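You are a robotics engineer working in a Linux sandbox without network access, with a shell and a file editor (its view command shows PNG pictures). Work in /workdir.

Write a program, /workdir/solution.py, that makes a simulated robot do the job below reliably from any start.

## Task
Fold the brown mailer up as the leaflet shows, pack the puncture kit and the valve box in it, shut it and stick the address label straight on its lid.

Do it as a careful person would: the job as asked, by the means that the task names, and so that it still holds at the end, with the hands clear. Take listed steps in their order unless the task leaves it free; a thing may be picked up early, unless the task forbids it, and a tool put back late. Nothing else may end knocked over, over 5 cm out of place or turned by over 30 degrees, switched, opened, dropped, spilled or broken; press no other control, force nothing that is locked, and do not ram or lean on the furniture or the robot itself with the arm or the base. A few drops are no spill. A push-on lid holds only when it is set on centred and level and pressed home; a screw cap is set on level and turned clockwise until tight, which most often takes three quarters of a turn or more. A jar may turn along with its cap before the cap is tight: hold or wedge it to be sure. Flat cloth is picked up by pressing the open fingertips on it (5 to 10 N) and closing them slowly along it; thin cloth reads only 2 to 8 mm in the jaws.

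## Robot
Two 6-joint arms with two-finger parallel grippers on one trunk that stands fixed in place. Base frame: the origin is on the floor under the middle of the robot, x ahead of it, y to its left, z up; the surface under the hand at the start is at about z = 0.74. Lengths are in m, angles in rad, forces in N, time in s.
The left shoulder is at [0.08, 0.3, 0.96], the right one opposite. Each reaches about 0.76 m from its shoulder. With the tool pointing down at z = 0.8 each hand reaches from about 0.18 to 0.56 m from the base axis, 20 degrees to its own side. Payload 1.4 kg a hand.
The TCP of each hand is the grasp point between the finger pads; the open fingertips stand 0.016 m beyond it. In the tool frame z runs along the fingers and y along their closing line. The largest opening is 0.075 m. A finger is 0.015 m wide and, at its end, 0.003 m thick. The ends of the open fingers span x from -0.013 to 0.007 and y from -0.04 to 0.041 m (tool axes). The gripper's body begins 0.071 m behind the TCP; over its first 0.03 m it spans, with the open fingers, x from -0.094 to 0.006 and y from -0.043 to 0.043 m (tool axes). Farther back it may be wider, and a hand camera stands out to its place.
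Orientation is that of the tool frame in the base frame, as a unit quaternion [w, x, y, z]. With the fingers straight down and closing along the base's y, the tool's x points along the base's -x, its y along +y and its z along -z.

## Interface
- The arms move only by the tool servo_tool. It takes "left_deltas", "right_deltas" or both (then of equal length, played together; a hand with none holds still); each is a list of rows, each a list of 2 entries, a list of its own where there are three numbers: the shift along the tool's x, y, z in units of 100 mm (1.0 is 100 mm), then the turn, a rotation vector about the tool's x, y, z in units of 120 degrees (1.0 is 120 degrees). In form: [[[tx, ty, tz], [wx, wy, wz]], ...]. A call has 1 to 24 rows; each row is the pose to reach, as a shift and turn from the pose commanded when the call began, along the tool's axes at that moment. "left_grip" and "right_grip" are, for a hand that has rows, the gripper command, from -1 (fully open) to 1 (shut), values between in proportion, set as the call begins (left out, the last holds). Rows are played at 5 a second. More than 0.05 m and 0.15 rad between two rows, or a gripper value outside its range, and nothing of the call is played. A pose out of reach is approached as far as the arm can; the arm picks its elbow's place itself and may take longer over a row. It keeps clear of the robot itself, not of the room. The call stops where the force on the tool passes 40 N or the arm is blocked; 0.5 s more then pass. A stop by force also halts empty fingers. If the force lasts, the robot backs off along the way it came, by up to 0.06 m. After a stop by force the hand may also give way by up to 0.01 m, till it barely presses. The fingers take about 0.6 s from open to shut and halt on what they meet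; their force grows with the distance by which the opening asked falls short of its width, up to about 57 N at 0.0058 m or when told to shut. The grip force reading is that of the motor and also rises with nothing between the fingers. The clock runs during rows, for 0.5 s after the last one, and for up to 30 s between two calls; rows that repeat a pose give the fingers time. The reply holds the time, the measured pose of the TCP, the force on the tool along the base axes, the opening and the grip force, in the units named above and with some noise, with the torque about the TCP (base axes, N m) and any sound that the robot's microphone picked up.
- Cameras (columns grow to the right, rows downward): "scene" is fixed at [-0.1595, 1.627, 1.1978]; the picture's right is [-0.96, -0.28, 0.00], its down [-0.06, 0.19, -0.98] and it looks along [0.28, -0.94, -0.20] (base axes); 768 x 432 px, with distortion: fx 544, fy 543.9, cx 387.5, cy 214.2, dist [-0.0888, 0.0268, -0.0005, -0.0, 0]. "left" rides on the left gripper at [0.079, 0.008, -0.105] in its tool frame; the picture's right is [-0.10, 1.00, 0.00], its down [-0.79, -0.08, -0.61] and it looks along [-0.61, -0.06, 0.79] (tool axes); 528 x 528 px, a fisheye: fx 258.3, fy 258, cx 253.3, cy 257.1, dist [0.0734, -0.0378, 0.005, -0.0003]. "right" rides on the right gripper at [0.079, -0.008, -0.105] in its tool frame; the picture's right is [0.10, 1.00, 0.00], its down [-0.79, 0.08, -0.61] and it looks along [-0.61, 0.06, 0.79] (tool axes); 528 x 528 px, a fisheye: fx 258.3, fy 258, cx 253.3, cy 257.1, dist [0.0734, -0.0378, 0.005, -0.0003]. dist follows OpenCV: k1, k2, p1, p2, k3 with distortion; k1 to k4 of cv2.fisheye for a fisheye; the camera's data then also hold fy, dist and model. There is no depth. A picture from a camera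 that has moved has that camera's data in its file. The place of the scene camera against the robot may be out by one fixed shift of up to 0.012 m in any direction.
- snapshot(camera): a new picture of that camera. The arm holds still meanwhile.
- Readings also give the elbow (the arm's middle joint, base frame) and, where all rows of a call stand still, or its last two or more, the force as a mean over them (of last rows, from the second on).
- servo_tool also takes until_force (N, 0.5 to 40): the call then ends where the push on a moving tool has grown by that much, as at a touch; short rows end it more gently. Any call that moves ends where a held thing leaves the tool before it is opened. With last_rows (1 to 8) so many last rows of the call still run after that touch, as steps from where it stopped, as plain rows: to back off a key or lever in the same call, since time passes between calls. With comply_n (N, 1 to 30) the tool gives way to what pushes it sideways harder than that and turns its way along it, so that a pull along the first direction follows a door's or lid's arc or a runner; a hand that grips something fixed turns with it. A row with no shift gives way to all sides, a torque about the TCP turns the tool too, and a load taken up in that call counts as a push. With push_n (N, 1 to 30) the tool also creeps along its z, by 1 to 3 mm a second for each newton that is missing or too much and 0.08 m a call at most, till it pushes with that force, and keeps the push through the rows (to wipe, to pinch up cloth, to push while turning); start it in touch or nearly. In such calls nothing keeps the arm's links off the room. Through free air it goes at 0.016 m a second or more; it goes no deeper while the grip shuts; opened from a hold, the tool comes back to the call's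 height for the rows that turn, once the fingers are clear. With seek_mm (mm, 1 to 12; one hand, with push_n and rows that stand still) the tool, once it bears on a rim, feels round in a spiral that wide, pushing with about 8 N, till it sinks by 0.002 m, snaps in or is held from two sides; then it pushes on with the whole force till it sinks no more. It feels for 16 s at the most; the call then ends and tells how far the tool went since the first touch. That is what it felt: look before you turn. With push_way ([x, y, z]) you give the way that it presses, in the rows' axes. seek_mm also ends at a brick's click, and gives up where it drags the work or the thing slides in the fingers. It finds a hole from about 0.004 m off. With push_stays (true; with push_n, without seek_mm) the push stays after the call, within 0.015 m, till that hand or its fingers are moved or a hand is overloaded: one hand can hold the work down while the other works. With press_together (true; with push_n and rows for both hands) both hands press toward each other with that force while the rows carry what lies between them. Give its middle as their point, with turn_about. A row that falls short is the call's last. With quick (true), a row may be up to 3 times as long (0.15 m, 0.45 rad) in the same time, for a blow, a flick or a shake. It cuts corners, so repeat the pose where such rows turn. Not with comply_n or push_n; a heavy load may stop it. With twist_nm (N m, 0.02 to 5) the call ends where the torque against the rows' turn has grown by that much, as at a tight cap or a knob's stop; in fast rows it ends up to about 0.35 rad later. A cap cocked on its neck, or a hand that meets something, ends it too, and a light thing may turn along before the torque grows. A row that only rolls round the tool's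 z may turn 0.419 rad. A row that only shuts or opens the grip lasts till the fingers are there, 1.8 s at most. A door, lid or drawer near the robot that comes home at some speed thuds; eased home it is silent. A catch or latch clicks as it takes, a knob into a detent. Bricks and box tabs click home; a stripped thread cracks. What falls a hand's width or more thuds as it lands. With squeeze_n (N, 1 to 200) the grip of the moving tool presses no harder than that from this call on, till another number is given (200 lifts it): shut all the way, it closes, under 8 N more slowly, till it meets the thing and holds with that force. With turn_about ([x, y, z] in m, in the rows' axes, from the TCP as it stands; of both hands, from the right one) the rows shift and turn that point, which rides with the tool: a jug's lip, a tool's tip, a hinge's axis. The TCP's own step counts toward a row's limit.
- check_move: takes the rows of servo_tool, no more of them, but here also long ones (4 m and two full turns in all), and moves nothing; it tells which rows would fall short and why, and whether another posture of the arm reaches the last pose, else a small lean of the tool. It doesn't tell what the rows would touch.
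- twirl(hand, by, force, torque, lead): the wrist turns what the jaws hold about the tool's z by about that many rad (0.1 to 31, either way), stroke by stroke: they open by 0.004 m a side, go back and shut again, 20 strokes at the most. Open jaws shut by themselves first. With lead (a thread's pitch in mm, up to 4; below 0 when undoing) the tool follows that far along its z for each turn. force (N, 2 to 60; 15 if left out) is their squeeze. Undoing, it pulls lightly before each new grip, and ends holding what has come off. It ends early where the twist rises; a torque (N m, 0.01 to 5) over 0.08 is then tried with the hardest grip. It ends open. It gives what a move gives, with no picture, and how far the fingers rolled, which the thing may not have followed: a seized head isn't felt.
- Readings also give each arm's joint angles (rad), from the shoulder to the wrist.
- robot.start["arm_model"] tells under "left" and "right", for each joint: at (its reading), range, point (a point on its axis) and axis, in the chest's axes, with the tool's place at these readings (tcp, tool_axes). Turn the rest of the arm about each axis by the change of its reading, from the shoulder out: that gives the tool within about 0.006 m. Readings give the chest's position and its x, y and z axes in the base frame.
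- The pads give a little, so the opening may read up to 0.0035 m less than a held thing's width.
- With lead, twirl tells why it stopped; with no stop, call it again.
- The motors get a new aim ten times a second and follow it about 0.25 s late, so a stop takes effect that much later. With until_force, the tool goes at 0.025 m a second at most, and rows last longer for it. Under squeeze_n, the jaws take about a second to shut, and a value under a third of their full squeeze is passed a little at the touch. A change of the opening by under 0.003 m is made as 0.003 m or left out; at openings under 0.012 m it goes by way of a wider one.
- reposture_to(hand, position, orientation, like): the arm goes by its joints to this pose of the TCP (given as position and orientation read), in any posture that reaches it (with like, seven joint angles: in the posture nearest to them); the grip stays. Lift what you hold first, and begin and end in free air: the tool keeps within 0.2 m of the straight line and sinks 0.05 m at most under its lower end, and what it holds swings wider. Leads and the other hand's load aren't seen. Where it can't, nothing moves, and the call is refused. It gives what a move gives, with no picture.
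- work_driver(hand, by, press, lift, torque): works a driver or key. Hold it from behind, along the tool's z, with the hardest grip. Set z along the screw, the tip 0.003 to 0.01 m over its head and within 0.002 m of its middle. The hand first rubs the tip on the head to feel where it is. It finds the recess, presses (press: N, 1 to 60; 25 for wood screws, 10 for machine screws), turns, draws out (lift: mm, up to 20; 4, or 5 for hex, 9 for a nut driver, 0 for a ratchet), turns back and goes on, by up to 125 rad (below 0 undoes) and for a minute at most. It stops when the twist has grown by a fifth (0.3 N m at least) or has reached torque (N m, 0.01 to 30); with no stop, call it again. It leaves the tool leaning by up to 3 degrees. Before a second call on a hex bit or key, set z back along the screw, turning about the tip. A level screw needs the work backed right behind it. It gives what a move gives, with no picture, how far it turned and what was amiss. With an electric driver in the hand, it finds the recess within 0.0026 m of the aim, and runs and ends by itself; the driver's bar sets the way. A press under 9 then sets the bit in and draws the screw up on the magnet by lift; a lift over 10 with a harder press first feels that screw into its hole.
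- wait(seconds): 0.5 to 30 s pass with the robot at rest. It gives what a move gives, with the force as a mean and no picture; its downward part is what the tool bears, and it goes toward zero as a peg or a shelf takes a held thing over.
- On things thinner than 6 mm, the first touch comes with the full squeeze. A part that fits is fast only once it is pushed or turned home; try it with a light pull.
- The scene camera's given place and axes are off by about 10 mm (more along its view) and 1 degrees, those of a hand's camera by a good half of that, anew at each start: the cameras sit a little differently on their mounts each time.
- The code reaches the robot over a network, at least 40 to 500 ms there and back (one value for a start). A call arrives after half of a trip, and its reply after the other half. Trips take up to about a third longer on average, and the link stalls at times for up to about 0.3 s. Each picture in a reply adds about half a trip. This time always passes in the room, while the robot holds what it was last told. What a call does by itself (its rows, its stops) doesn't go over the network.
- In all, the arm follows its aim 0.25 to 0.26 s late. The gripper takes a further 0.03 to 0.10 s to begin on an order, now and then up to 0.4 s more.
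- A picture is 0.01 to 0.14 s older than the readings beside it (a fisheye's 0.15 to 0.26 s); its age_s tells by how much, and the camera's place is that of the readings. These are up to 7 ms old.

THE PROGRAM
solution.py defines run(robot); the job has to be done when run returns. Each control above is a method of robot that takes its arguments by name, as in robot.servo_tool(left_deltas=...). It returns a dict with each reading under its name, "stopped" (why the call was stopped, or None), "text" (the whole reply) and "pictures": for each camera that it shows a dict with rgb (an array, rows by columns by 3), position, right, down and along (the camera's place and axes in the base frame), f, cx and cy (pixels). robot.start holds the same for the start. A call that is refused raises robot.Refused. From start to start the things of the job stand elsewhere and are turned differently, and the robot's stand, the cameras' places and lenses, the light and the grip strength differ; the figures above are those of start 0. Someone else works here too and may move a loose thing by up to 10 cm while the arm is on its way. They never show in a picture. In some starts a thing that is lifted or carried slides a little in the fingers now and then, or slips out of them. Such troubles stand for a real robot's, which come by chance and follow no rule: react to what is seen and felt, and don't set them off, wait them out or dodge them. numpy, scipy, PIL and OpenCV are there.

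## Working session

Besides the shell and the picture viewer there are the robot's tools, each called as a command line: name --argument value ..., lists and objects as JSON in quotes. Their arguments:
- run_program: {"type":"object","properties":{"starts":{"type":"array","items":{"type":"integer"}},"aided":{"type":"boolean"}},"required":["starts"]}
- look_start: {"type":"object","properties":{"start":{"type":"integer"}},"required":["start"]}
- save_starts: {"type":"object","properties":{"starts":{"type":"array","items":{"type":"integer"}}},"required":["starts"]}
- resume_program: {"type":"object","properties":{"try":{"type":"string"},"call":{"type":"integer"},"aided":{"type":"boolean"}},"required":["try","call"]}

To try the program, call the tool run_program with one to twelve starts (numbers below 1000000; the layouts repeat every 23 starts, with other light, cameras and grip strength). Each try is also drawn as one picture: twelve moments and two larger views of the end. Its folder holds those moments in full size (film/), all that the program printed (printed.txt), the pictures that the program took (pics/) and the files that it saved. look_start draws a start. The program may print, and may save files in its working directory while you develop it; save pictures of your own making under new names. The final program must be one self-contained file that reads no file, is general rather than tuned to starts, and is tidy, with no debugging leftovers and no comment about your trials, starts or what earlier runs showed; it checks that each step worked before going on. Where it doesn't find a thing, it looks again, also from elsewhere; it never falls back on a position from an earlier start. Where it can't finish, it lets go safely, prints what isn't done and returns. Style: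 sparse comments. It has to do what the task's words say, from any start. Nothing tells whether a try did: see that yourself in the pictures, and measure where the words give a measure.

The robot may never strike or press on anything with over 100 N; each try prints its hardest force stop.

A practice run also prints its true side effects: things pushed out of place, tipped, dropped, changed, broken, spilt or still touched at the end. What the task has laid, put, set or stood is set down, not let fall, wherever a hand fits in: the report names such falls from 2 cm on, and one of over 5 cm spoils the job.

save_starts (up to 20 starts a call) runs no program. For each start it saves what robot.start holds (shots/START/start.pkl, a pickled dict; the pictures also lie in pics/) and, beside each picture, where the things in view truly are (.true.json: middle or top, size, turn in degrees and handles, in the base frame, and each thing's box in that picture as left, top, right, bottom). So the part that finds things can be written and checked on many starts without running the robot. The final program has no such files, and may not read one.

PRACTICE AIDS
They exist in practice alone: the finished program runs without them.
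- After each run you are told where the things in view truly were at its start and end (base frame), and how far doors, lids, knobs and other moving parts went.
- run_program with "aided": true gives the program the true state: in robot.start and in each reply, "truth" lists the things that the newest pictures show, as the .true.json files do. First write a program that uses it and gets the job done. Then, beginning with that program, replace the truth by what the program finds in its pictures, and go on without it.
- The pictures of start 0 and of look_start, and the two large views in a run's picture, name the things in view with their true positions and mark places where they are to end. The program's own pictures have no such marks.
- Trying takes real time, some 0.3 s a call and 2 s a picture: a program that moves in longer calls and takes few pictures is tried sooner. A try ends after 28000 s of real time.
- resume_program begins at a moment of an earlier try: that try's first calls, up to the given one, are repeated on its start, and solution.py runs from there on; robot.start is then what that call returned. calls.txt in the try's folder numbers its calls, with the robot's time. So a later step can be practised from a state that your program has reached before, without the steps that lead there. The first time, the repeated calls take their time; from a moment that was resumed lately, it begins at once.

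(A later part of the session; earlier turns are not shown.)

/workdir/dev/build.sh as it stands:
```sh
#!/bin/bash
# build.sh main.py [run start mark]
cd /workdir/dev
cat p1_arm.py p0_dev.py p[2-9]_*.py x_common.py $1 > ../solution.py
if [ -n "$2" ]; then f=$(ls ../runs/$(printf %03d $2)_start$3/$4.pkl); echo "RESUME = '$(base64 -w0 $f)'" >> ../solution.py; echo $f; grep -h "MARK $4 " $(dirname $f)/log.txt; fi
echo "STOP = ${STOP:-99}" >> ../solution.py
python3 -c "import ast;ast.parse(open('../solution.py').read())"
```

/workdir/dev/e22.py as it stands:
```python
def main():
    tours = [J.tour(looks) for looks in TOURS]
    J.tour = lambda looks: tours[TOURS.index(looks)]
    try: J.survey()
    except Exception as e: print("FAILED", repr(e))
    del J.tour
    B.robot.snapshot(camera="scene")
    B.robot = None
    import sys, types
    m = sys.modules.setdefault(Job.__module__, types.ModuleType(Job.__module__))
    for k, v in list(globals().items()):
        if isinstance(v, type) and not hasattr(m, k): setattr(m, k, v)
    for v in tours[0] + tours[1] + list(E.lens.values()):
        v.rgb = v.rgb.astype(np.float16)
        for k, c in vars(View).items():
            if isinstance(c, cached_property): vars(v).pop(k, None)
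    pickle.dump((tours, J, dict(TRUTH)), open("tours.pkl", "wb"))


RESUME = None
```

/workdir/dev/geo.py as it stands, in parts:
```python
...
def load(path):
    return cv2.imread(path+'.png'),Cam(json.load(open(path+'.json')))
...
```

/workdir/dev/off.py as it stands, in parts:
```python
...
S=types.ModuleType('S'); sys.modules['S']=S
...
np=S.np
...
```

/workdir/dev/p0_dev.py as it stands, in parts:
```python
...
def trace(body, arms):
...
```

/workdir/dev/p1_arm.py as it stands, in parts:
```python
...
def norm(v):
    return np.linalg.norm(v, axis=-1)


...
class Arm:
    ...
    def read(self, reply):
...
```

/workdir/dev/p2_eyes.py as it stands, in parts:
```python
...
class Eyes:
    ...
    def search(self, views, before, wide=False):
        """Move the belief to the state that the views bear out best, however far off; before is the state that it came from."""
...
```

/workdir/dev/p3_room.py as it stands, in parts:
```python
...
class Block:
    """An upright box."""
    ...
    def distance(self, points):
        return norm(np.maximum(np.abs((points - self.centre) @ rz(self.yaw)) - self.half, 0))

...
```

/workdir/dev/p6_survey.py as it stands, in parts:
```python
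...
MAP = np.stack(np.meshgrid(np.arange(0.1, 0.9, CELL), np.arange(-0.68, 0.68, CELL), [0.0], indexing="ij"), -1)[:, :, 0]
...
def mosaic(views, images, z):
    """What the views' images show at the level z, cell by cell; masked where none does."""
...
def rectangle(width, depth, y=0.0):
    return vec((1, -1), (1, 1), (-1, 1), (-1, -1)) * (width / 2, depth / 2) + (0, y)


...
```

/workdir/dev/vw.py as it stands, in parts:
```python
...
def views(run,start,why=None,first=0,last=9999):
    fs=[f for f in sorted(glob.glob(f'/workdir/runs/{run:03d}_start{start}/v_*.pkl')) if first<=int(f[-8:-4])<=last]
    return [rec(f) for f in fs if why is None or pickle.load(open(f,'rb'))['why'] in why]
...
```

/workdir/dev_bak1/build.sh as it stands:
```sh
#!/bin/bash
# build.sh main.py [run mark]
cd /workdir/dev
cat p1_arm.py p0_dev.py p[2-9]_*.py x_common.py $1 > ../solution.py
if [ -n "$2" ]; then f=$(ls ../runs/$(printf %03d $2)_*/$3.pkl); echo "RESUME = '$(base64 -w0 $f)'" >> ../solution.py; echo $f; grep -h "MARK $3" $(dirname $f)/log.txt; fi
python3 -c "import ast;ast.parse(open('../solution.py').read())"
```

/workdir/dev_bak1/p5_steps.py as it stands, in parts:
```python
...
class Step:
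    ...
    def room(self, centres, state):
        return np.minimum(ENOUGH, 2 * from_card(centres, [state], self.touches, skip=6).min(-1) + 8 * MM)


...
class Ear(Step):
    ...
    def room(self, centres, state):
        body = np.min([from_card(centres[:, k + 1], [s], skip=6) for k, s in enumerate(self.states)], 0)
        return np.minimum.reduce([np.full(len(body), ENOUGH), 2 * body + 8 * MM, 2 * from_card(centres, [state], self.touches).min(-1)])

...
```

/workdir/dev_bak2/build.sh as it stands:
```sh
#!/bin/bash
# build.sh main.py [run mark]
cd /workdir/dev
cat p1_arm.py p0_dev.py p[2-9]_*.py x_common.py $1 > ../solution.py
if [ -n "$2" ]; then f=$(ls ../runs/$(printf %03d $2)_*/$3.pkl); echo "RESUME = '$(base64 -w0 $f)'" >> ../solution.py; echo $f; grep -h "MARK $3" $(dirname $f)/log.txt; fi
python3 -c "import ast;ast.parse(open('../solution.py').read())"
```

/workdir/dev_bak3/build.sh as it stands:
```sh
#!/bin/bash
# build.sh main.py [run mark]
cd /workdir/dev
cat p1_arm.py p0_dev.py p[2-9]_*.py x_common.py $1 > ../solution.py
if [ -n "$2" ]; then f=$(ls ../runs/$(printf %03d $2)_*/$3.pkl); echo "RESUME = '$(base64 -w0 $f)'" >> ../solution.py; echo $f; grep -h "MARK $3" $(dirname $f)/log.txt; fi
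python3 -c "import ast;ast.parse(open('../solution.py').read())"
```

```bash
cd /workdir/dev; ./build.sh e22.py; nproc; cat > /workdir/tmp/t43.py <<'EOF'
exec(open('/workdir/dev/vw.py').read())
np.set_printoptions(precision=3,suppress=True,linewidth=200)
S.log=lambda *a:None
def tours(f):
    t,J,T=load(f); S.J,S.B,S.E=J,J.body,J.eyes
    for v in t[0]+t[1]: v.rgb=v.rgb.astype(np.float32)
    return t,J,T
def cases():
    out={}
    for d in sorted(glob.glob('/workdir/runs/0[78]*_start*')):
        r,n=int(d.split('/')[-1][:3]),int(d.split('start')[-1].split('_')[0])
        if r in (76,78,79,80,82,84,85) and glob.glob(d+'/v_00*.pkl'): out[n]=('v',r,n)
    for f in sorted(glob.glob('/workdir/runs/*_start*/tours.pkl')):
        n=int(f.split('start')[-1].split('/')[0]); out[(n,'t0')]=('t',f,0); out[(n,'t1')]=('t',f,1)
    return list(out.values())
def get(c):
    if c[0]=='v':
        vs=views(c[1],c[2],last=18); T={}
        for v in vs: T.update(v.d['truth'])
        return vs,vs[0].J,T
    t,J,T=tours(c[1]); return t[c[2]],J,T
def one(c):
    vs,J,T=get(c); t=T['address label']; true=np.array(t['centre'][:2]); table=J.room.table
    glow=S.mosaic(vs,[v.glow-np.median(v.glow) for v in vs],S.TABLE+S.FEEDER).filled(0)
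    allowed=table.distance(S.MAP+S.TABLE*S.UP)<0.03
    s=''
    for k in range(4):
        score,pose=S.search(glow,[S.rectangle(0.076,0.114)],[S.rectangle(0.116,0.114,0.026)],np.arange(-165,-14,5),allowed)[0]
        allowed&=S.norm(S.MAP[...,:2]-pose[:2])>0.08
        if score<0.15: break
        sh=[]
        for v in vs:
            b=S.Block(*pose,(0.076,0.114,0),S.TABLE+S.FEEDER)
            sh.append(b.trace(v,v.glow,0.2,(10,6,4,3),from_y=S.MM-b.half[1]))
        sh=np.sort(sh)[::-1][:3]
        lf=J.room.blocks.get('leaflet'); ld=lf.distance(np.r_[pose[:2],0.8]) if lf else -1
        e=np.linalg.norm(pose[:2]-true)
        s+=f" | {'T' if e<0.03 else 'f'} {score:.2f} {pose[0]:.2f},{pose[1]:.2f} ld{ld:.2f} "+' '.join('%.2f'%x for x in sh)
    return f"{str(c[1])[-22:-10] if c[0]=='t' else c[1]} {c[2]}"+s
if __name__=='__main__':
    from multiprocessing import Pool
    with Pool(os.cpu_count()) as p:
        for r in p.imap(one,cases()): print(r,flush=True)
EOF
cd /workdir/tmp; time OMP_NUM_THREADS=1 python3 t43.py
```

```text
2
80 0 | f 0.34 0.73,-0.42 ld0.00 0.45 0.44 0.41 | f 0.32 0.28,0.60 ld0.69 0.37 0.37 0.27 | f 0.32 0.84,-0.07 ld0.01 0.49 0.37 0.29 | f 0.29 0.72,-0.06 ld0.00 0.48 0.35 0.32
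80 1 | f 0.37 0.29,0.58 ld0.70 0.37 0.36 0.12 | f 0.36 0.83,-0.10 ld0.04 0.43 0.28 0.17 | f 0.29 0.82,-0.58 ld0.07 0.39 0.27 0.23 | f 0.29 0.48,0.60 ld0.67 0.61 0.41 0.39
76 3 | f 0.38 0.73,-0.30 ld0.00 0.41 0.33 0.28 | f 0.36 0.27,0.47 ld0.80 0.25 0.25 0.00 | f 0.32 0.35,0.48 ld0.77 0.44 0.37 0.37 | f 0.31 0.64,-0.24 ld0.00 0.52 0.43 0.40
76 8 | f 0.39 0.29,0.54 ld0.70 0.25 0.25 0.03 | f 0.38 0.68,-0.16 ld0.00 0.43 0.43 0.31 | f 0.37 0.28,0.66 ld0.81 0.37 0.30 0.00 | f 0.35 0.52,-0.40 ld0.12 0.44 0.31 0.27
79 2 | f 0.43 0.80,-0.17 ld0.00 0.50 0.44 0.41 | f 0.41 0.86,-0.54 ld0.01 0.45 0.40 0.33 | f 0.33 0.30,0.58 ld0.77 0.25 0.25 0.21 | f 0.32 0.59,-0.42 ld0.09 0.50 0.49 0.28
80 4 | f 0.37 0.27,0.55 ld0.72 0.26 0.25 0.04 | f 0.35 0.72,-0.16 ld0.00 0.48 0.45 0.32 | f 0.29 0.66,0.43 ld0.52 0.63 0.63 0.63 | f 0.28 0.85,-0.29 ld0.06 0.44 0.37 0.29
79 5 | f 0.44 0.68,-0.52 ld0.00 0.75 0.44 0.32 | f 0.40 0.72,-0.19 ld0.00 0.59 0.49 0.49 | f 0.35 0.28,0.54 ld0.69 0.25 0.25 0.13 | f 0.32 0.55,0.53 ld0.62 0.46 0.36 0.33
79 6 | f 0.43 0.76,-0.14 ld0.00 0.45 0.43 0.36 | f 0.40 0.79,-0.52 ld0.02 0.64 0.51 0.51 | f 0.40 0.26,0.56 ld0.74 0.63 0.30 0.15 | f 0.35 0.34,0.55 ld0.70 0.29 0.25 0.25
79 7 | f 0.44 0.26,0.48 ld0.72 0.40 0.25 0.00 | f 0.37 0.28,0.60 ld0.83 0.42 0.23 0.16 | f 0.37 0.81,-0.20 ld0.00 0.52 0.41 0.36 | f 0.36 0.72,-0.17 ld0.00 0.47 0.43 0.41
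78 9 | f 0.44 0.35,0.63 ld0.76 0.60 0.57 0.02 | f 0.37 0.86,-0.10 ld0.00 0.41 0.36 0.24 | f 0.36 0.32,-0.32 ld0.42 0.43 0.37 0.37 | f 0.36 0.59,0.61 ld0.65 0.25 0.23 0.00
79 10 | f 0.40 0.28,0.55 ld0.67 0.25 0.25 0.08 | f 0.33 0.72,-0.12 ld0.00 0.29 0.21 0.20 | f 0.33 0.75,-0.50 ld0.01 0.79 0.79 0.32 | f 0.31 0.20,0.55 ld0.71 0.47 0.02 0.00
79 11 | f 0.47 0.86,-0.55 ld0.02 0.49 0.47 0.41 | f 0.45 0.30,0.56 ld0.71 0.63 0.61 0.12 | f 0.42 0.52,0.58 ld0.65 0.43 0.37 0.37 | f 0.40 0.84,-0.16 ld0.00 0.57 0.43 0.37
79 12 | f 0.49 0.75,-0.32 ld0.00 0.49 0.48 0.47 | f 0.43 0.78,-0.40 ld0.00 0.48 0.39 0.37 | f 0.36 0.84,-0.47 ld0.03 0.51 0.45 0.45 | f 0.35 0.22,0.46 ld0.81 0.61 0.20 0.11
80 13 | f 0.46 0.78,-0.29 ld0.00 0.41 0.40 0.39 | f 0.44 0.72,-0.23 ld0.00 0.55 0.39 0.29 | f 0.41 0.24,0.51 ld0.72 0.59 0.29 0.07 | f 0.38 0.86,-0.63 ld0.16 0.65 0.39 0.35
80 14 | f 0.42 0.30,0.56 ld0.68 0.25 0.25 0.09 | f 0.33 0.73,-0.10 ld0.00 0.30 0.29 0.28 | f 0.33 0.69,-0.49 ld0.00 0.71 0.64 0.45 | f 0.31 0.44,0.58 ld0.65 0.44 0.37 0.37
80 15 | f 0.54 0.30,0.50 ld0.76 0.63 0.63 0.60 | f 0.41 0.46,0.50 ld0.68 0.63 0.36 0.29 | f 0.40 0.27,0.64 ld0.88 0.37 0.37 0.33 | f 0.33 0.86,-0.26 ld0.03 0.48 0.43 0.19
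80 16 | f 0.40 0.76,-0.35 ld0.00 0.45 0.45 0.44 | f 0.38 0.26,0.45 ld0.80 0.63 0.39 0.00 | f 0.37 0.68,-0.24 ld0.00 0.63 0.57 0.44 | f 0.34 0.86,-0.62 ld0.02 0.60 0.33 0.32
80 17 | f 0.42 0.62,-0.47 ld0.00 0.51 0.45 0.43 | f 0.42 0.31,0.58 ld0.68 0.25 0.25 0.00 | f 0.37 0.72,-0.12 ld0.00 0.32 0.27 0.24 | f 0.35 0.52,0.59 ld0.63 0.44 0.37 0.37
80 18 | f 0.43 0.28,0.58 ld0.75 0.37 0.37 0.33 | f 0.34 0.35,-0.48 ld0.20 0.46 0.37 0.36 | f 0.33 0.72,-0.13 ld0.00 0.49 0.40 0.32 | f 0.33 0.68,-0.50 ld0.00 0.48 0.17 0.06
80 19 | f 0.40 0.28,0.50 ld0.83 0.25 0.25 0.20 | f 0.39 0.20,0.63 ld0.97 0.41 0.23 0.08 | f 0.38 0.58,-0.58 ld0.00 0.40 0.39 0.08 | f 0.38 0.62,-0.33 ld0.00 0.40 0.37 0.31
82 23 | f 0.43 0.29,0.59 ld0.67 0.26 0.25 0.23 | f 0.37 0.32,-0.08 ld0.33 0.17 0.11 0.11 | f 0.36 0.71,-0.40 ld0.00 0.51 0.41 0.35 | f 0.36 0.16,0.63 ld0.78 0.02 0.00 0.00
82 25 | f 0.37 0.86,-0.54 ld0.02 0.40 0.39 0.32 | f 0.33 0.79,-0.16 ld0.00 0.49 0.43 0.41 | f 0.33 0.58,-0.40 ld0.09 0.55 0.51 0.49 | f 0.32 0.27,0.58 ld0.78 0.43 0.25 0.20
82 26 | f 0.40 0.26,0.47 ld0.81 0.36 0.08 0.00 | f 0.39 0.73,-0.32 ld0.00 0.49 0.47 0.44 | f 0.30 0.86,-0.63 ld0.06 0.31 0.12 0.12 | f 0.30 0.65,-0.24 ld0.00 0.44 0.40 0.39
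82 27 | f 0.44 0.70,-0.16 ld0.00 0.48 0.44 0.33 | f 0.35 0.27,0.54 ld0.72 0.26 0.25 0.00 | f 0.30 0.35,-0.51 ld0.26 0.41 0.37 0.37 | f 0.28 0.35,0.54 ld0.68 0.29 0.25 0.00
84 28 | f 0.40 0.30,0.55 ld0.69 0.25 0.25 0.13 | f 0.39 0.75,-0.21 ld0.00 0.49 0.49 0.36 | f 0.39 0.66,-0.17 ld0.00 0.44 0.44 0.36 | f 0.35 0.66,-0.52 ld0.00 0.76 0.35 0.20
82 30 | f 0.46 0.75,-0.18 ld0.00 0.45 0.44 0.40 | f 0.42 0.24,0.48 ld0.74 0.63 0.29 0.00 | f 0.36 0.36,-0.53 ld0.31 0.41 0.37 0.37 | f 0.34 0.84,-0.28 ld0.00 0.56 0.32 0.31
82 31 | f 0.43 0.29,0.54 ld0.69 0.25 0.25 0.00 | f 0.37 0.28,0.66 ld0.81 0.37 0.30 0.25 | f 0.36 0.84,-0.26 ld0.03 0.56 0.36 0.32 | f 0.35 0.68,-0.15 ld0.00 0.43 0.41 0.32
82 32 | f 0.41 0.86,-0.52 ld0.03 0.45 0.35 0.33 | f 0.40 0.86,-0.10 ld0.00 0.39 0.35 0.15 | f 0.38 0.33,0.60 ld0.75 0.61 0.59 0.02 | f 0.32 0.64,-0.31 ld0.09 0.59 0.57 0.55
82 35 | f 0.42 0.72,-0.31 ld0.00 0.44 0.43 0.43 | f 0.40 0.80,-0.39 ld0.00 0.48 0.47 0.45 | f 0.36 0.26,0.47 ld0.80 0.19 0.16 0.08 | f 0.35 0.67,-0.60 ld0.00 0.45 0.28 0.12
84 36 | f 0.35 0.86,-0.62 ld0.17 0.67 0.56 0.37 | f 0.34 0.78,-0.29 ld0.01 0.45 0.45 0.37 | f 0.34 0.26,0.50 ld0.71 0.59 0.38 0.07 | f 0.31 0.72,-0.23 ld0.00 0.41 0.40 0.29
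82 39 | f 0.49 0.25,0.46 ld0.81 0.63 0.54 0.25 | f 0.42 0.84,-0.39 ld0.00 0.56 0.33 0.32 | f 0.40 0.77,-0.35 ld0.00 0.47 0.44 0.44 | f 0.38 0.85,-0.63 ld0.01 0.57 0.37 0.35
82 42 | f 0.41 0.28,0.50 ld0.76 0.25 0.25 0.19 | f 0.41 0.84,-0.64 ld0.12 0.40 0.39 0.37 | f 0.40 0.71,-0.50 ld0.00 0.45 0.39 0.33 | f 0.36 0.27,0.63 ld0.88 0.37 0.35 0.25
84 24 | f 0.49 0.24,0.54 ld0.70 0.60 0.25 0.21 | f 0.38 0.32,0.55 ld0.67 0.29 0.25 0.25 | f 0.34 0.86,-0.19 ld0.07 0.50 0.48 0.48 | f 0.32 0.85,-0.06 ld0.05 0.33 0.25 0.23
84 29 | f 0.39 0.26,0.55 ld0.74 0.63 0.41 0.00 | f 0.39 0.75,-0.14 ld0.00 0.54 0.43 0.33 | f 0.38 0.53,0.54 ld0.62 0.43 0.27 0.27 | f 0.37 0.84,-0.58 ld0.08 0.64 0.49 0.49
84 33 | f 0.42 0.19,0.64 ld0.78 0.35 0.00 0.00 | f 0.38 0.28,0.65 ld0.74 0.37 0.30 0.15 | f 0.37 0.78,-0.55 ld0.06 0.79 0.76 0.69 | f 0.35 0.26,0.53 ld0.64 0.26 0.25 0.01
84 34 | f 0.52 0.31,0.55 ld0.70 0.63 0.63 0.55 | f 0.48 0.86,-0.56 ld0.03 0.47 0.45 0.39 | f 0.42 0.86,-0.20 ld0.01 0.52 0.40 0.32 | f 0.36 0.84,-0.06 ld0.01 0.44 0.40 0.28
84 37 | f 0.44 0.27,0.56 ld0.70 0.39 0.25 0.24 | f 0.38 0.71,-0.14 ld0.00 0.49 0.43 0.28 | f 0.35 0.34,-0.48 ld0.24 0.44 0.37 0.37 | f 0.33 0.35,0.55 ld0.67 0.43 0.25 0.25
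84 38 | f 0.50 0.28,0.51 ld0.77 0.63 0.59 0.00 | f 0.43 0.28,0.64 ld0.88 0.37 0.37 0.35 | f 0.35 0.82,-0.22 ld0.00 0.45 0.41 0.41 | f 0.34 0.36,-0.53 ld0.18 0.41 0.37 0.37
84 40 | f 0.43 0.62,-0.47 ld0.00 0.37 0.25 0.24 | f 0.41 0.71,-0.14 ld0.00 0.49 0.48 0.47 | f 0.39 0.29,0.58 ld0.70 0.25 0.25 0.00 | f 0.36 0.64,-0.10 ld0.00 0.40 0.39 0.35
84 41 | f 0.42 0.29,0.58 ld0.75 0.37 0.37 0.34 | f 0.35 0.67,-0.49 ld0.00 0.53 0.47 0.45 | f 0.34 0.34,-0.48 ld0.22 0.41 0.37 0.37 | f 0.33 0.21,0.58 ld0.80 0.37 0.37 0.02
84 46 | f 0.41 0.70,-0.38 ld0.00 0.51 0.49 0.49 | f 0.38 0.56,0.58 ld0.57 0.26 0.25 0.07 | f 0.38 0.84,-0.08 ld0.01 0.48 0.40 0.32 | f 0.37 0.30,0.60 ld0.68 0.25 0.25 0.25
84 48 | f 0.37 0.71,-0.43 ld0.00 0.61 0.60 0.53 | f 0.36 0.58,-0.43 ld0.09 0.56 0.43 0.29 | f 0.36 0.86,-0.55 ld0.02 0.43 0.37 0.29 | f 0.35 0.81,-0.17 ld0.00 0.49 0.43 0.41
85 47 | f 0.51 0.25,0.56 ld0.72 0.61 0.25 0.12 | f 0.36 0.33,0.56 ld0.68 0.29 0.25 0.25 | f 0.30 0.85,-0.10 ld0.06 0.43 0.37 0.17 | f 0.26 0.86,-0.57 ld0.10 0.32 0.32 0.30
85 49 | f 0.38 0.70,-0.30 ld0.00 0.47 0.46 0.43 | f 0.37 0.27,0.47 ld0.80 0.25 0.25 0.00 | f 0.29 0.70,-0.60 ld0.00 0.52 0.44 0.37 | f 0.29 0.35,0.48 ld0.77 0.46 0.37 0.37
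85 50 | f 0.35 0.26,0.55 ld0.72 0.26 0.25 0.07 | f 0.33 0.70,-0.16 ld0.00 0.51 0.44 0.28 | f 0.27 0.86,-0.50 ld0.07 0.64 0.45 0.45 | f 0.27 0.86,-0.22 ld0.08 0.37 0.37 0.32
85 52 | f 0.40 0.84,-0.56 ld0.07 0.65 0.53 0.49 | f 0.38 0.76,-0.14 ld0.00 0.47 0.45 0.29 | f 0.37 0.26,0.56 ld0.74 0.63 0.36 0.29 | f 0.35 0.86,-0.19 ld0.00 0.47 0.39 0.38
85 53 | f 0.45 0.85,-0.58 ld0.00 0.68 0.57 0.52 | f 0.45 0.73,-0.17 ld0.00 0.47 0.45 0.44 | f 0.44 0.24,0.48 ld0.74 0.63 0.36 0.00 | f 0.42 0.81,-0.20 ld0.00 0.51 0.47 0.43
85 54 | f 0.44 0.29,0.54 ld0.69 0.25 0.25 0.00 | f 0.38 0.28,0.66 ld0.80 0.37 0.30 0.21 | f 0.37 0.74,-0.17 ld0.00 0.53 0.44 0.43 | f 0.33 0.52,-0.40 ld0.12 0.59 0.40 0.36
85 55 | f 0.48 0.86,-0.12 ld0.00 0.42 0.40 0.18 | f 0.42 0.86,-0.53 ld0.02 0.49 0.43 0.35 | f 0.39 0.56,-0.41 ld0.16 0.43 0.40 0.37 | f 0.36 0.34,0.62 ld0.77 0.61 0.57 0.02
85 58 | f 0.44 0.73,-0.35 ld0.00 0.40 0.40 0.40 | f 0.41 0.80,-0.40 ld0.00 0.44 0.28 0.28 | f 0.38 0.26,0.47 ld0.79 0.20 0.13 0.09 | f 0.33 0.84,-0.46 ld0.04 0.49 0.45 0.44
85 61 | f 0.54 0.28,0.52 ld0.76 0.63 0.59 0.33 | f 0.41 0.27,0.64 ld0.87 0.37 0.37 0.33 | f 0.39 0.86,-0.24 ld0.02 0.48 0.43 0.32 | f 0.33 0.78,-0.21 ld0.00 0.43 0.43 0.43
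85 62 | f 0.51 0.26,0.47 ld0.81 0.63 0.52 0.00 | f 0.40 0.77,-0.34 ld0.00 0.45 0.44 0.44 | f 0.36 0.84,-0.39 ld0.00 0.55 0.51 0.31 | f 0.35 0.27,-0.58 ld0.40 0.63 0.26 0.25
85 65 | f 0.40 0.27,0.48 ld0.74 0.25 0.25 0.21 | f 0.38 0.85,-0.62 ld0.15 0.37 0.37 0.37 | f 0.38 0.59,-0.59 ld0.00 0.37 0.37 0.03 | f 0.36 0.70,-0.46 ld0.01 0.43 0.42 0.35
85 71 | f 0.36 0.86,-0.52 ld0.01 0.43 0.37 0.36 | f 0.35 0.29,0.58 ld0.78 0.37 0.37 0.35 | f 0.35 0.80,-0.15 ld0.00 0.49 0.46 0.36 | f 0.30 0.58,-0.39 ld0.10 0.73 0.36 0.32
/091_start20 0 | T 0.70 0.42,-0.24 ld0.30 1.00 1.00 0.97 | f 0.55 0.86,-0.46 ld0.00 0.45 0.44 0.36 | f 0.44 0.34,0.57 ld0.71 0.61 0.59 0.00 | f 0.41 0.84,-0.16 ld0.00 0.57 0.52 0.44
/091_start20 1 | T 0.47 0.40,-0.24 ld0.32 1.00 0.92 0.85 | f 0.46 0.83,-0.43 ld0.00 0.33 0.24 0.00 | f 0.41 0.85,-0.08 ld0.00 0.43 0.33 0.25 | f 0.40 0.55,0.56 ld0.62 0.32 0.25 0.00
/091_start21 0 | f 0.57 0.86,-0.53 ld0.01 0.52 0.49 0.47 | T 0.50 0.58,-0.26 ld0.18 1.00 1.00 1.00 | f 0.47 0.33,0.54 ld0.75 0.59 0.57 0.02 | f 0.36 0.41,0.55 ld0.71 0.41 0.37 0.37
/091_start21 1 | f 0.50 0.84,-0.45 ld0.00 0.56 0.02 0.00 | f 0.45 0.56,0.64 ld0.74 0.51 0.36 0.00 | f 0.45 0.50,0.53 ld0.65 0.40 0.37 0.37 | f 0.42 0.48,0.64 ld0.76 0.55 0.37 0.27
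/091_start43 0 | f 0.59 0.86,-0.46 ld0.00 0.44 0.37 0.36 | T 0.55 0.41,-0.24 ld0.30 1.00 1.00 0.88 | f 0.48 0.34,0.57 ld0.71 0.60 0.59 0.00 | f 0.41 0.84,-0.15 ld0.00 0.37 0.33 0.32
/091_start43 1 | f 0.44 0.54,0.56 ld0.62 0.32 0.25 0.00 | f 0.44 0.83,-0.42 ld0.00 0.37 0.32 0.00 | T 0.42 0.40,-0.24 ld0.32 0.35 0.21 0.15 | f 0.41 0.85,-0.09 ld0.00 0.43 0.29 0.28
real	0m28.305s
user	0m51.640s
sys	0m3.275s
```

```bash
cd /workdir/tmp; sed -i 's/^S.log=lambda \*a:None/S.log=lambda *a:None\nS.Room.set_off=lambda s,v,hide=True:v/' t43.py; time OMP_NUM_THREADS=1 python3 t43.py | cut -d'|' -f1-4; grep -n "def glow" -B2 -A8 /workdir/dev/p2_eyes.py; grep -n "def inside" -A8 /workdir/dev/p2_eyes.py
```

```text
80 0 | T 0.42 0.40,-0.13 ld0.25 0.99 0.99 0.99 | f 0.34 0.73,-0.42 ld0.00 0.45 0.44 0.41 | f 0.32 0.28,0.60 ld0.69 0.37 0.37 0.27 
80 1 | T 0.46 0.35,-0.30 ld0.25 0.95 0.94 0.63 | f 0.37 0.29,0.58 ld0.70 0.37 0.36 0.12 | f 0.36 0.83,-0.10 ld0.04 0.43 0.28 0.17 
76 3 | T 0.56 0.24,-0.41 ld0.39 1.00 0.99 0.25 | f 0.38 0.73,-0.30 ld0.00 0.41 0.33 0.28 | f 0.36 0.27,0.47 ld0.80 0.25 0.25 0.00 
76 8 | T 0.48 0.30,-0.23 ld0.32 1.00 0.85 0.83 | f 0.39 0.29,0.54 ld0.70 0.25 0.25 0.03 | f 0.38 0.68,-0.16 ld0.00 0.43 0.43 0.31 
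79 2 | T 0.51 0.32,-0.14 ld0.36 0.73 0.52 0.33 | f 0.43 0.80,-0.17 ld0.00 0.50 0.44 0.41 | f 0.41 0.86,-0.54 ld0.01 0.45 0.40 0.33 
80 4 | T 0.43 0.47,-0.26 ld0.14 1.00 1.00 1.00 | f 0.37 0.27,0.55 ld0.72 0.26 0.25 0.04 | f 0.35 0.72,-0.16 ld0.00 0.48 0.45 0.32 
79 5 | f 0.44 0.68,-0.52 ld0.00 0.75 0.44 0.32 | f 0.40 0.72,-0.19 ld0.00 0.59 0.49 0.49 | f 0.39 0.38,-0.30 ld0.19 0.99 0.97 0.59 
79 6 | f 0.43 0.76,-0.14 ld0.00 0.45 0.43 0.36 | f 0.40 0.79,-0.52 ld0.02 0.64 0.51 0.51 | f 0.40 0.26,0.56 ld0.74 0.63 0.30 0.15 
79 7 | T 0.52 0.28,-0.22 ld0.40 1.00 0.96 0.91 | f 0.44 0.26,0.48 ld0.72 0.40 0.25 0.00 | f 0.37 0.28,0.60 ld0.83 0.42 0.23 0.16 
78 9 | T 0.51 0.50,-0.20 ld0.24 1.00 1.00 1.00 | f 0.44 0.35,0.63 ld0.76 0.60 0.57 0.02 | f 0.37 0.86,-0.10 ld0.00 0.41 0.36 0.24 
79 10 | T 0.53 0.33,-0.34 ld0.31 1.00 0.99 0.97 | f 0.40 0.28,0.55 ld0.67 0.25 0.25 0.08 | f 0.33 0.72,-0.12 ld0.00 0.29 0.21 0.20 
79 11 | T 0.56 0.33,-0.28 ld0.35 0.88 0.88 0.63 | f 0.47 0.86,-0.55 ld0.02 0.49 0.47 0.41 | f 0.45 0.30,0.56 ld0.71 0.63 0.61 0.12 
79 12 | T 0.62 0.35,-0.42 ld0.29 1.00 1.00 0.99 | f 0.49 0.75,-0.32 ld0.00 0.49 0.48 0.47 | f 0.43 0.78,-0.40 ld0.00 0.48 0.39 0.37 
80 13 | T 0.61 0.30,-0.34 ld0.27 1.00 0.96 0.91 | f 0.46 0.78,-0.29 ld0.00 0.41 0.40 0.39 | f 0.44 0.72,-0.23 ld0.00 0.55 0.39 0.29 
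80 14 | T 0.54 0.36,-0.28 ld0.21 1.00 1.00 0.84 | f 0.42 0.30,0.56 ld0.68 0.25 0.25 0.09 | f 0.33 0.73,-0.10 ld0.00 0.30 0.29 0.28 
80 15 | f 0.54 0.30,0.50 ld0.76 0.63 0.63 0.60 | T 0.52 0.31,-0.22 ld0.29 0.95 0.66 0.52 | f 0.41 0.46,0.50 ld0.68 0.63 0.36 0.29 
80 16 | f 0.40 0.76,-0.35 ld0.00 0.45 0.45 0.44 | f 0.38 0.26,0.45 ld0.80 0.63 0.39 0.00 | f 0.37 0.68,-0.24 ld0.00 0.63 0.57 0.44 
80 17 | T 0.58 0.27,-0.23 ld0.26 1.00 0.96 0.95 | f 0.42 0.62,-0.47 ld0.00 0.51 0.45 0.43 | f 0.42 0.31,0.58 ld0.68 0.25 0.25 0.00 
80 18 | T 0.51 0.42,-0.25 ld0.19 0.96 0.95 0.91 | f 0.43 0.28,0.58 ld0.75 0.37 0.37 0.33 | f 0.34 0.35,-0.48 ld0.20 0.46 0.37 0.36 
80 19 | T 0.64 0.30,-0.37 ld0.14 1.00 1.00 1.00 | f 0.40 0.28,0.50 ld0.83 0.25 0.25 0.20 | f 0.39 0.20,0.63 ld0.97 0.41 0.23 0.08 
82 23 | f 0.47 0.40,-0.13 ld0.25 1.00 0.99 0.99 | f 0.43 0.29,0.59 ld0.67 0.26 0.25 0.23 | f 0.36 0.71,-0.40 ld0.00 0.51 0.41 0.35 
82 25 | T 0.46 0.33,-0.14 ld0.35 1.00 0.60 0.60 | f 0.37 0.86,-0.54 ld0.02 0.40 0.39 0.32 | f 0.33 0.79,-0.16 ld0.00 0.49 0.43 0.41 
82 26 | T 0.43 0.24,-0.42 ld0.39 0.97 0.94 0.44 | f 0.40 0.26,0.47 ld0.81 0.36 0.08 0.00 | f 0.39 0.73,-0.32 ld0.00 0.49 0.47 0.44 
82 27 | f 0.44 0.70,-0.16 ld0.00 0.48 0.44 0.33 | f 0.35 0.27,0.54 ld0.72 0.26 0.25 0.00 | f 0.32 0.42,-0.25 ld0.18 0.61 0.55 0.51 
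84 28 | T 0.50 0.39,-0.30 ld0.18 1.00 1.00 0.99 | f 0.40 0.30,0.55 ld0.69 0.25 0.25 0.13 | f 0.39 0.75,-0.21 ld0.00 0.49 0.49 0.36 
82 30 | T 0.56 0.28,-0.20 ld0.40 1.00 0.89 0.61 | f 0.46 0.75,-0.18 ld0.00 0.45 0.44 0.40 | f 0.42 0.24,0.48 ld0.74 0.63 0.29 0.00 
82 31 | f 0.61 0.30,-0.22 ld0.33 1.00 0.97 0.91 | f 0.43 0.29,0.54 ld0.69 0.25 0.25 0.00 | f 0.37 0.28,0.66 ld0.81 0.37 0.30 0.25 
82 32 | f 0.41 0.86,-0.52 ld0.03 0.45 0.35 0.33 | f 0.40 0.86,-0.10 ld0.00 0.39 0.35 0.15 | f 0.38 0.33,0.60 ld0.75 0.61 0.59 0.02 
82 35 | f 0.46 0.33,-0.42 ld0.29 0.77 0.72 0.49 | f 0.42 0.72,-0.31 ld0.00 0.44 0.43 0.43 | f 0.40 0.80,-0.39 ld0.00 0.48 0.47 0.45 
84 36 | T 0.64 0.30,-0.33 ld0.27 1.00 0.97 0.97 | f 0.35 0.86,-0.62 ld0.17 0.67 0.56 0.37 | f 0.34 0.78,-0.29 ld0.01 0.45 0.45 0.37 
82 39 | f 0.49 0.25,0.46 ld0.81 0.63 0.54 0.25 | T 0.42 0.50,-0.39 ld0.17 1.00 1.00 0.55 | f 0.42 0.84,-0.39 ld0.00 0.56 0.33 0.32 
82 42 | T 0.56 0.31,-0.38 ld0.20 1.00 0.97 0.97 | f 0.41 0.28,0.50 ld0.76 0.25 0.25 0.19 | f 0.41 0.84,-0.64 ld0.12 0.40 0.39 0.37 
84 24 | T 0.52 0.36,-0.28 ld0.24 0.99 0.93 0.52 | f 0.49 0.24,0.54 ld0.70 0.60 0.25 0.21 | f 0.38 0.32,0.55 ld0.67 0.29 0.25 0.25 
84 29 | f 0.39 0.26,0.55 ld0.74 0.63 0.41 0.00 | f 0.39 0.75,-0.14 ld0.00 0.54 0.43 0.33 | f 0.38 0.53,0.54 ld0.62 0.43 0.27 0.27 
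84 33 | T 0.58 0.34,-0.33 ld0.23 1.00 0.99 0.95 | f 0.42 0.19,0.64 ld0.78 0.35 0.00 0.00 | f 0.38 0.28,0.65 ld0.74 0.37 0.30 0.15 
84 34 | T 0.60 0.34,-0.28 ld0.34 0.97 0.90 0.69 | f 0.52 0.31,0.55 ld0.70 0.63 0.63 0.55 | f 0.48 0.86,-0.56 ld0.03 0.47 0.45 0.39 
84 37 | T 0.48 0.37,-0.28 ld0.22 1.00 0.95 0.90 | f 0.44 0.27,0.56 ld0.70 0.39 0.25 0.24 | f 0.38 0.71,-0.14 ld0.00 0.49 0.43 0.28 
84 38 | f 0.50 0.28,0.51 ld0.77 0.63 0.59 0.00 | f 0.43 0.28,0.64 ld0.88 0.37 0.37 0.35 | T 0.38 0.31,-0.23 ld0.33 1.00 0.88 0.69 
84 40 | T 0.53 0.27,-0.23 ld0.26 1.00 0.88 0.80 | f 0.43 0.62,-0.47 ld0.00 0.37 0.25 0.24 | f 0.41 0.71,-0.14 ld0.00 0.49 0.48 0.47 
84 41 | T 0.57 0.42,-0.25 ld0.19 0.97 0.91 0.91 | f 0.42 0.29,0.58 ld0.75 0.37 0.37 0.34 | f 0.35 0.67,-0.49 ld0.00 0.53 0.47 0.45 
84 46 | f 0.41 0.70,-0.38 ld0.00 0.51 0.49 0.49 | T 0.38 0.41,-0.11 ld0.25 1.00 1.00 0.97 | f 0.38 0.56,0.58 ld0.57 0.26 0.25 0.07 
84 48 | T 0.40 0.32,-0.14 ld0.35 0.60 0.50 0.49 | f 0.37 0.71,-0.43 ld0.00 0.61 0.60 0.53 | f 0.36 0.58,-0.43 ld0.09 0.56 0.43 0.29 
85 47 | f 0.51 0.25,0.56 ld0.72 0.61 0.25 0.12 | T 0.43 0.36,-0.29 ld0.24 0.96 0.94 0.45 | f 0.36 0.33,0.56 ld0.68 0.29 0.25 0.25 
85 49 | T 0.45 0.24,-0.41 ld0.39 0.88 0.81 0.44 | f 0.38 0.70,-0.30 ld0.00 0.47 0.46 0.43 | f 0.37 0.27,0.47 ld0.80 0.25 0.25 0.00 
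85 50 | f 0.35 0.26,0.55 ld0.72 0.26 0.25 0.07 | f 0.33 0.70,-0.16 ld0.00 0.51 0.44 0.28 | T 0.30 0.47,-0.25 ld0.14 1.00 1.00 0.99 
85 52 | f 0.40 0.84,-0.56 ld0.07 0.65 0.53 0.49 | f 0.38 0.76,-0.14 ld0.00 0.47 0.45 0.29 | f 0.37 0.26,0.56 ld0.74 0.63 0.36 0.29 
85 53 | f 0.45 0.85,-0.58 ld0.00 0.68 0.57 0.52 | f 0.45 0.73,-0.17 ld0.00 0.47 0.45 0.44 | f 0.44 0.24,0.48 ld0.74 0.63 0.36 0.00 
85 54 | T 0.53 0.30,-0.23 ld0.32 0.63 0.47 0.47 | f 0.44 0.29,0.54 ld0.69 0.25 0.25 0.00 | f 0.38 0.28,0.66 ld0.80 0.37 0.30 0.21 
85 55 | f 0.48 0.86,-0.12 ld0.00 0.42 0.40 0.18 | f 0.42 0.86,-0.53 ld0.02 0.49 0.43 0.35 | T 0.41 0.50,-0.18 ld0.23 1.00 1.00 0.99 
85 58 | T 0.59 0.35,-0.42 ld0.28 1.00 1.00 0.91 | f 0.44 0.73,-0.35 ld0.00 0.40 0.40 0.40 | f 0.41 0.80,-0.40 ld0.00 0.44 0.28 0.28 
85 61 | f 0.54 0.28,0.52 ld0.76 0.63 0.59 0.33 | T 0.52 0.32,-0.22 ld0.33 1.00 0.91 0.90 | f 0.41 0.27,0.64 ld0.87 0.37 0.37 0.33 
85 62 | f 0.51 0.26,0.47 ld0.81 0.63 0.52 0.00 | T 0.51 0.49,-0.39 ld0.18 1.00 1.00 1.00 | f 0.40 0.77,-0.34 ld0.00 0.45 0.44 0.44 
85 65 | T 0.57 0.30,-0.37 ld0.21 1.00 0.97 0.95 | f 0.40 0.27,0.48 ld0.74 0.25 0.25 0.21 | f 0.38 0.85,-0.62 ld0.15 0.37 0.37 0.37 
85 71 | T 0.52 0.34,-0.14 ld0.35 1.00 0.96 0.95 | f 0.36 0.86,-0.52 ld0.01 0.43 0.37 0.36 | f 0.35 0.29,0.58 ld0.78 0.37 0.37 0.35 
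/091_start20 0 | T 0.70 0.42,-0.24 ld0.30 1.00 1.00 0.97 | f 0.55 0.86,-0.46 ld0.00 0.45 0.44 0.36 | f 0.44 0.34,0.57 ld0.71 0.61 0.59 0.00 
/091_start20 1 | T 0.47 0.40,-0.24 ld0.32 1.00 0.92 0.85 | f 0.46 0.83,-0.43 ld0.00 0.33 0.24 0.00 | f 0.41 0.85,-0.08 ld0.00 0.43 0.33 0.25 
/091_start21 0 | f 0.57 0.86,-0.53 ld0.01 0.52 0.49 0.47 | T 0.50 0.58,-0.26 ld0.18 1.00 1.00 1.00 | f 0.47 0.33,0.54 ld0.75 0.59 0.57 0.02 
/091_start21 1 | f 0.50 0.84,-0.45 ld0.00 0.56 0.02 0.00 | f 0.45 0.56,0.64 ld0.74 0.51 0.36 0.00 | f 0.45 0.50,0.53 ld0.65 0.40 0.37 0.37 
/091_start43 0 | f 0.59 0.86,-0.46 ld0.00 0.44 0.37 0.36 | T 0.55 0.41,-0.24 ld0.30 1.00 1.00 0.88 | f 0.48 0.34,0.57 ld0.71 0.60 0.59 0.00 
/091_start43 1 | f 0.44 0.54,0.56 ld0.62 0.32 0.25 0.00 | f 0.44 0.83,-0.42 ld0.00 0.37 0.32 0.00 | T 0.42 0.40,-0.24 ld0.32 0.35 0.21 0.15 
40-
41-    @cached_property
42:    def glow(self):
43-        return np.log(self.light + 30)
44-
45-    @cached_property
46-    def votes(self):
47-        """At half size: how much each pixel speaks for or against the mailer's covering it."""
48-        vote = np.clip(4 * self.card - 2, -1, self.backdrop) * np.clip(8 * self.headroom - 0.8, 0, 1)
49-        return np.float32(vote * self.clear * (np.abs(self.red) < 0.4))[::2, ::2].copy()
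50-
81:    def inside(self, pixels):
82-        """Whether the pixels show the room, not the robot's own arms or the lens's rim."""
83-        return self.sample(self.clear, pixels) > 0
84-
85-    def slope(self, points, normal):
86-        """By how many pixels the points move along the normals for each metre that they move."""
87-        return np.stack([((self.project(points + d) - self.project(points)) * normal).sum(1) for d in np.eye(3) * 1e-5], 1) / 1e-5
88-
89-    def paint(self, mask, points):
real	0m27.843s
user	0m51.187s
sys	0m2.986s
```

```bash
cd /workdir/tmp; cat > t44.py <<'EOF'
exec(open('/workdir/tmp/t43.py').read().split('def one')[0])
def one(c):
    vs,J,T=get(c); t=T['address label']; true=np.array(t['centre'][:2]); table=J.room.table
    t0=time.process_time()
    hits=[]
    for i,v in enumerate(vs):
        m=S.mosaic([v],[v.glow-np.median(v.glow)],S.TABLE+S.FEEDER)
        allowed=(table.distance(S.MAP+S.TABLE*S.UP)<0.03)&~m.mask
        poses=[]
        for score,pose in S.search(m.filled(0),[S.rectangle(0.076,0.114)],[S.rectangle(0.116,0.114,0.026)],np.arange(-165,-14,10),allowed&(S.norm(S.MAP[...,:2]-v.p[:2])<0.4)):
            if all(np.linalg.norm(pose[:2]-o[:2])>0.05 for o in poses) and len(poses)<3:
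                poses.append(pose)
                b=S.Block(*pose,(0.076,0.114,0),S.TABLE+S.FEEDER)
                sh=b.trace(v,v.glow,0.2,(10,6,4,3),from_y=S.MM-b.half[1],height_sd=4*S.MM)
                hits.append((sh,score,i,b))
    hits.sort(key=lambda h:-h[0])
    good=[h for h in hits if np.linalg.norm(h[3].centre[:2]-true)<0.05]; bad=[h for h in hits if h not in good]
    return f"{str(c[1])[-19:-10] if c[0]=='t' else c[1]} {c[2]} T "+' '.join('%.2f/%.2f'%h[:2] for h in good[:4])+' | f '+' '.join('%.2f/%.2f(%.2f,%.2f)'%(*h[:2],*h[3].centre[:2]) for h in bad[:2])+' %.1fs'%(time.process_time()-t0)
if __name__=='__main__':
    from multiprocessing import Pool
    with Pool(os.cpu_count()) as p:
        for r in p.imap(one,cases()): print(r,flush=True)
EOF
time OMP_NUM_THREADS=1 python3 t44.py | sed 's/0\././g'
```

```text
80 0 T 1.00/.62 .99/.64 .99/.67 .99/.70 | f .63/.24(.63,.08) .62/.50(.20,.58) .7s
80 1 T .95/.51 .94/.58 | f .68/.28(.68,-.06) .61/.24(.66,.06) .7s
76 3 T 1.00/.55 .99/.66 | f .61/.30(.55,-.39) .57/.37(.22,.21) .7s
76 8 T .99/.58 .45/.50 .45/.47 | f .63/.58(.24,.53) .53/.28(.65,-.08) .7s
79 2 T 1.00/.75 .73/.40 .60/.52 .59/.54 | f .63/.51(.22,.57) .47/.29(.61,-.23) .6s
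80 4 T 1.00/.62 1.00/.75 1.00/.67 .87/.58 | f .63/.68(.21,.54) .49/.56(.43,-.22) .7s
79 5 T 1.00/.56 .99/.48 .99/.53 .47/.26 | f .59/.48(.59,-.37) .49/.55(.45,.54) .7s
79 6 T .99/.50 .97/.40 .91/.39 | f .63/.63(.25,.54) .63/.33(.24,-.49) .7s
79 7 T 1.00/.68 .96/.51 .91/.49 | f .63/.57(.23,.47) .59/.33(.59,-.25) .7s
78 9 T 1.00/.63 .93/.53 .52/.61 .49/.54 | f .63/.44(.58,-.38) .60/.59(.35,.63) .7s
79 10 T .99/.63 .97/.58 | f .63/.30(.67,.07) .55/.35(.54,-.26) .7s
79 11 T .90/.68 .87/.57 .31/.51 | f .63/.63(.30,.56) .61/.62(.29,.55) .7s
79 12 T 1.00/.77 .99/.56 | f .63/.33(.20,-.58) .61/.54(.21,.46) .7s
80 13 T .95/.61 .92/.68 | f .63/.68(.23,.49) .56/.26(.65,-.05) .7s
80 14 T 1.00/.66 1.00/.64 .81/.51 | f .63/.53(.19,.56) .61/.19(.58,-.01) .7s
80 15 T 1.00/.65 .88/.51 .78/.50 | f .63/.60(.30,.50) .57/.57(.29,.50) .7s
80 16 T 1.00/.51 1.00/.57 1.00/.71 | f .47/.36(.26,.15) .43/.45(.42,-.30) .7s
80 17 T 1.00/.70 .95/.63 .95/.62 | f .76/.63(.55,-.39) .63/.59(.21,.58) .7s
80 18 T .96/.66 .91/.63 .90/.63 .87/.58 | f .48/.40(.56,-.25) .45/.19(.58,-.06) .7s
80 19 T 1.00/.70 1.00/.63 | f .60/.63(.20,.49) .60/.30(.23,.24) .7s
82 23 T 1.00/.76 1.00/.72 1.00/.76 1.00/.83 | f .60/.65(.20,.58) .57/.51(.56,-.28) .7s
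82 25 T 1.00/.64 .73/.40 .61/.49 .48/.49 | f .63/.53(.22,.57) .55/.32(.61,-.24) .7s
82 26 T .96/.55 .94/.41 | f .63/.29(.20,-.56) .58/.28(.59,.24) .7s
82 27 T 1.00/.71 1.00/.59 .99/.53 .63/.40 | f .72/.55(.40,-.22) .70/.49(.57,-.40) .7s
84 28 T 1.00/.59 1.00/.57 .99/.60 .52/.35 | f .55/.62(.21,.54) .49/.56(.44,.55) .7s
82 30 T 1.00/.73 .91/.58 .89/.55 | f .63/.59(.24,.47) .63/.36(.64,-.06) .7s
82 31 T 1.00/.73 .97/.62 .29/.60 | f .63/.59(.23,.54) .55/.41(.54,-.25) .7s
82 32 T 1.00/.50 .99/.52 .96/.51 .51/.53 | f .61/.51(.34,.61) .59/.62(.32,.59) .7s
82 35 T 1.00/.63 .87/.48 | f .59/.59(.42,.25) .46/.32(.61,.06) .7s
84 36 T .97/.67 .97/.64 | f .63/.57(.24,.48) .51/.28(.58,-.18) .7s
82 39 T 1.00/.54 1.00/.62 1.00/.66 | f .63/.69(.25,.45) .54/.66(.25,.46) .7s
82 42 T .97/.63 .97/.60 | f .69/.26(.53,-.17) .63/.35(.46,-.30) .7s
84 24 T .99/.67 .93/.66 | f .63/.32(.58,.39) .55/.52(.20,.54) .7s
84 29 T .99/.56 .97/.50 .90/.42 | f .63/.59(.25,.54) .55/.34(.24,-.49) .7s
84 33 T .99/.77 .97/.78 | f .65/.25(.56,-.12) .63/.68(.22,.52) .7s
84 34 T .97/.60 .90/.64 .33/.46 | f .67/.37(.63,-.26) .65/.36(.61,-.27) .7s
84 37 T 1.00/.63 .95/.50 .44/.27 .37/.41 | f .63/.63(.21,.55) .44/.26(.56,-.26) .7s
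84 38 T 1.00/.60 .88/.44 .69/.44 | f .63/.59(.28,.51) .59/.57(.27,.51) .7s
84 40 T 1.00/.73 .88/.53 .80/.51 | f .63/.64(.21,.58) .49/.39(.51,-.26) .7s
84 41 T .97/.61 .93/.60 .91/.64 .85/.53 | f .47/.37(.56,-.25) .42/.60(.47,.59) .7s
84 46 T 1.00/.70 1.00/.69 .99/.60 .91/.66 | f .60/.59(.20,.59) .59/.58(.56,-.29) .7s
84 48 T .71/.57 .59/.45 .50/.37 .43/.26 | f .63/.56(.22,.57) .59/.31(.66,-.08) .7s
85 47 T .97/.59 .96/.55 | f .61/.23(.61,-.08) .58/.35(.34,-.14) .7s
85 49 T .97/.55 .93/.43 | f .63/.56(.56,-.40) .58/.22(.61,.23) .7s
85 50 T 1.00/.68 .99/.61 .99/.79 .44/.44 | f .56/.52(.40,-.21) .52/.42(.59,-.26) .7s
85 52 T .97/.48 .97/.53 .88/.44 | f .68/.41(.59,-.41) .67/.27(.62,-.29) .7s
85 53 T 1.00/.65 .92/.46 .89/.47 | f .63/.66(.24,.47) .60/.47(.57,-.26) .7s
85 54 T .87/.47 .48/.58 .24/.50 | f .63/.59(.23,.54) .59/.43(.54,-.44) .7s
85 55 T 1.00/.49 1.00/.52 .52/.54 .46/.48 | f .61/.51(.34,.62) .57/.56(.33,.61) .7s
85 58 T 1.00/.62 .91/.50 | f .63/.47(.42,.26) .57/.31(.53,-.37) .7s
85 61 T 1.00/.72 .91/.56 .91/.57 .55/.23 | f .73/.60(.57,-.38) .63/.60(.28,.52) .7s
85 62 T 1.00/.63 1.00/.67 1.00/.78 .52/.47 | f .63/.71(.25,.45) .56/.43(.47,-.27) .7s
85 65 T .97/.56 .95/.55 | f .67/.19(.52,-.17) .63/.56(.21,.47) .7s
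85 71 T 1.00/.68 .96/.57 .96/.58 .81/.48 | f .63/.49(.23,.56) .57/.35(.61,-.25) .6s
1_start20 0 T 1.00/.75 .97/.57 .71/.51 .58/.50 | f .61/.59(.34,.57) .59/.62(.33,.57) .7s
1_start20 1 T 1.00/.68 1.00/.66 .88/.59 .56/.29 | f .63/.61(.35,.56) .63/.25(.74,.38) .6s
1_start21 0 T 1.00/.41 1.00/.43 1.00/.62 1.00/.50 | f .63/.30(.33,-.50) .59/.65(.32,.53) .7s
1_start21 1 T 1.00/.54 .96/.44 .51/.47 .49/.45 | f .89/.64(.61,.54) .65/.33(.55,-.19) .7s
1_start43 0 T 1.00/.65 .70/.37 .28/.46 .26/.42 | f .60/.67(.34,.57) .59/.67(.33,.57) .7s
1_start43 1 T 1.00/.59 .99/.47 .58/.31 .28/.58 | f .63/.65(.35,.57) .63/.31(.73,.38) .7s
real	0m26.351s
user	0m49.061s
sys	0m2.274s
```

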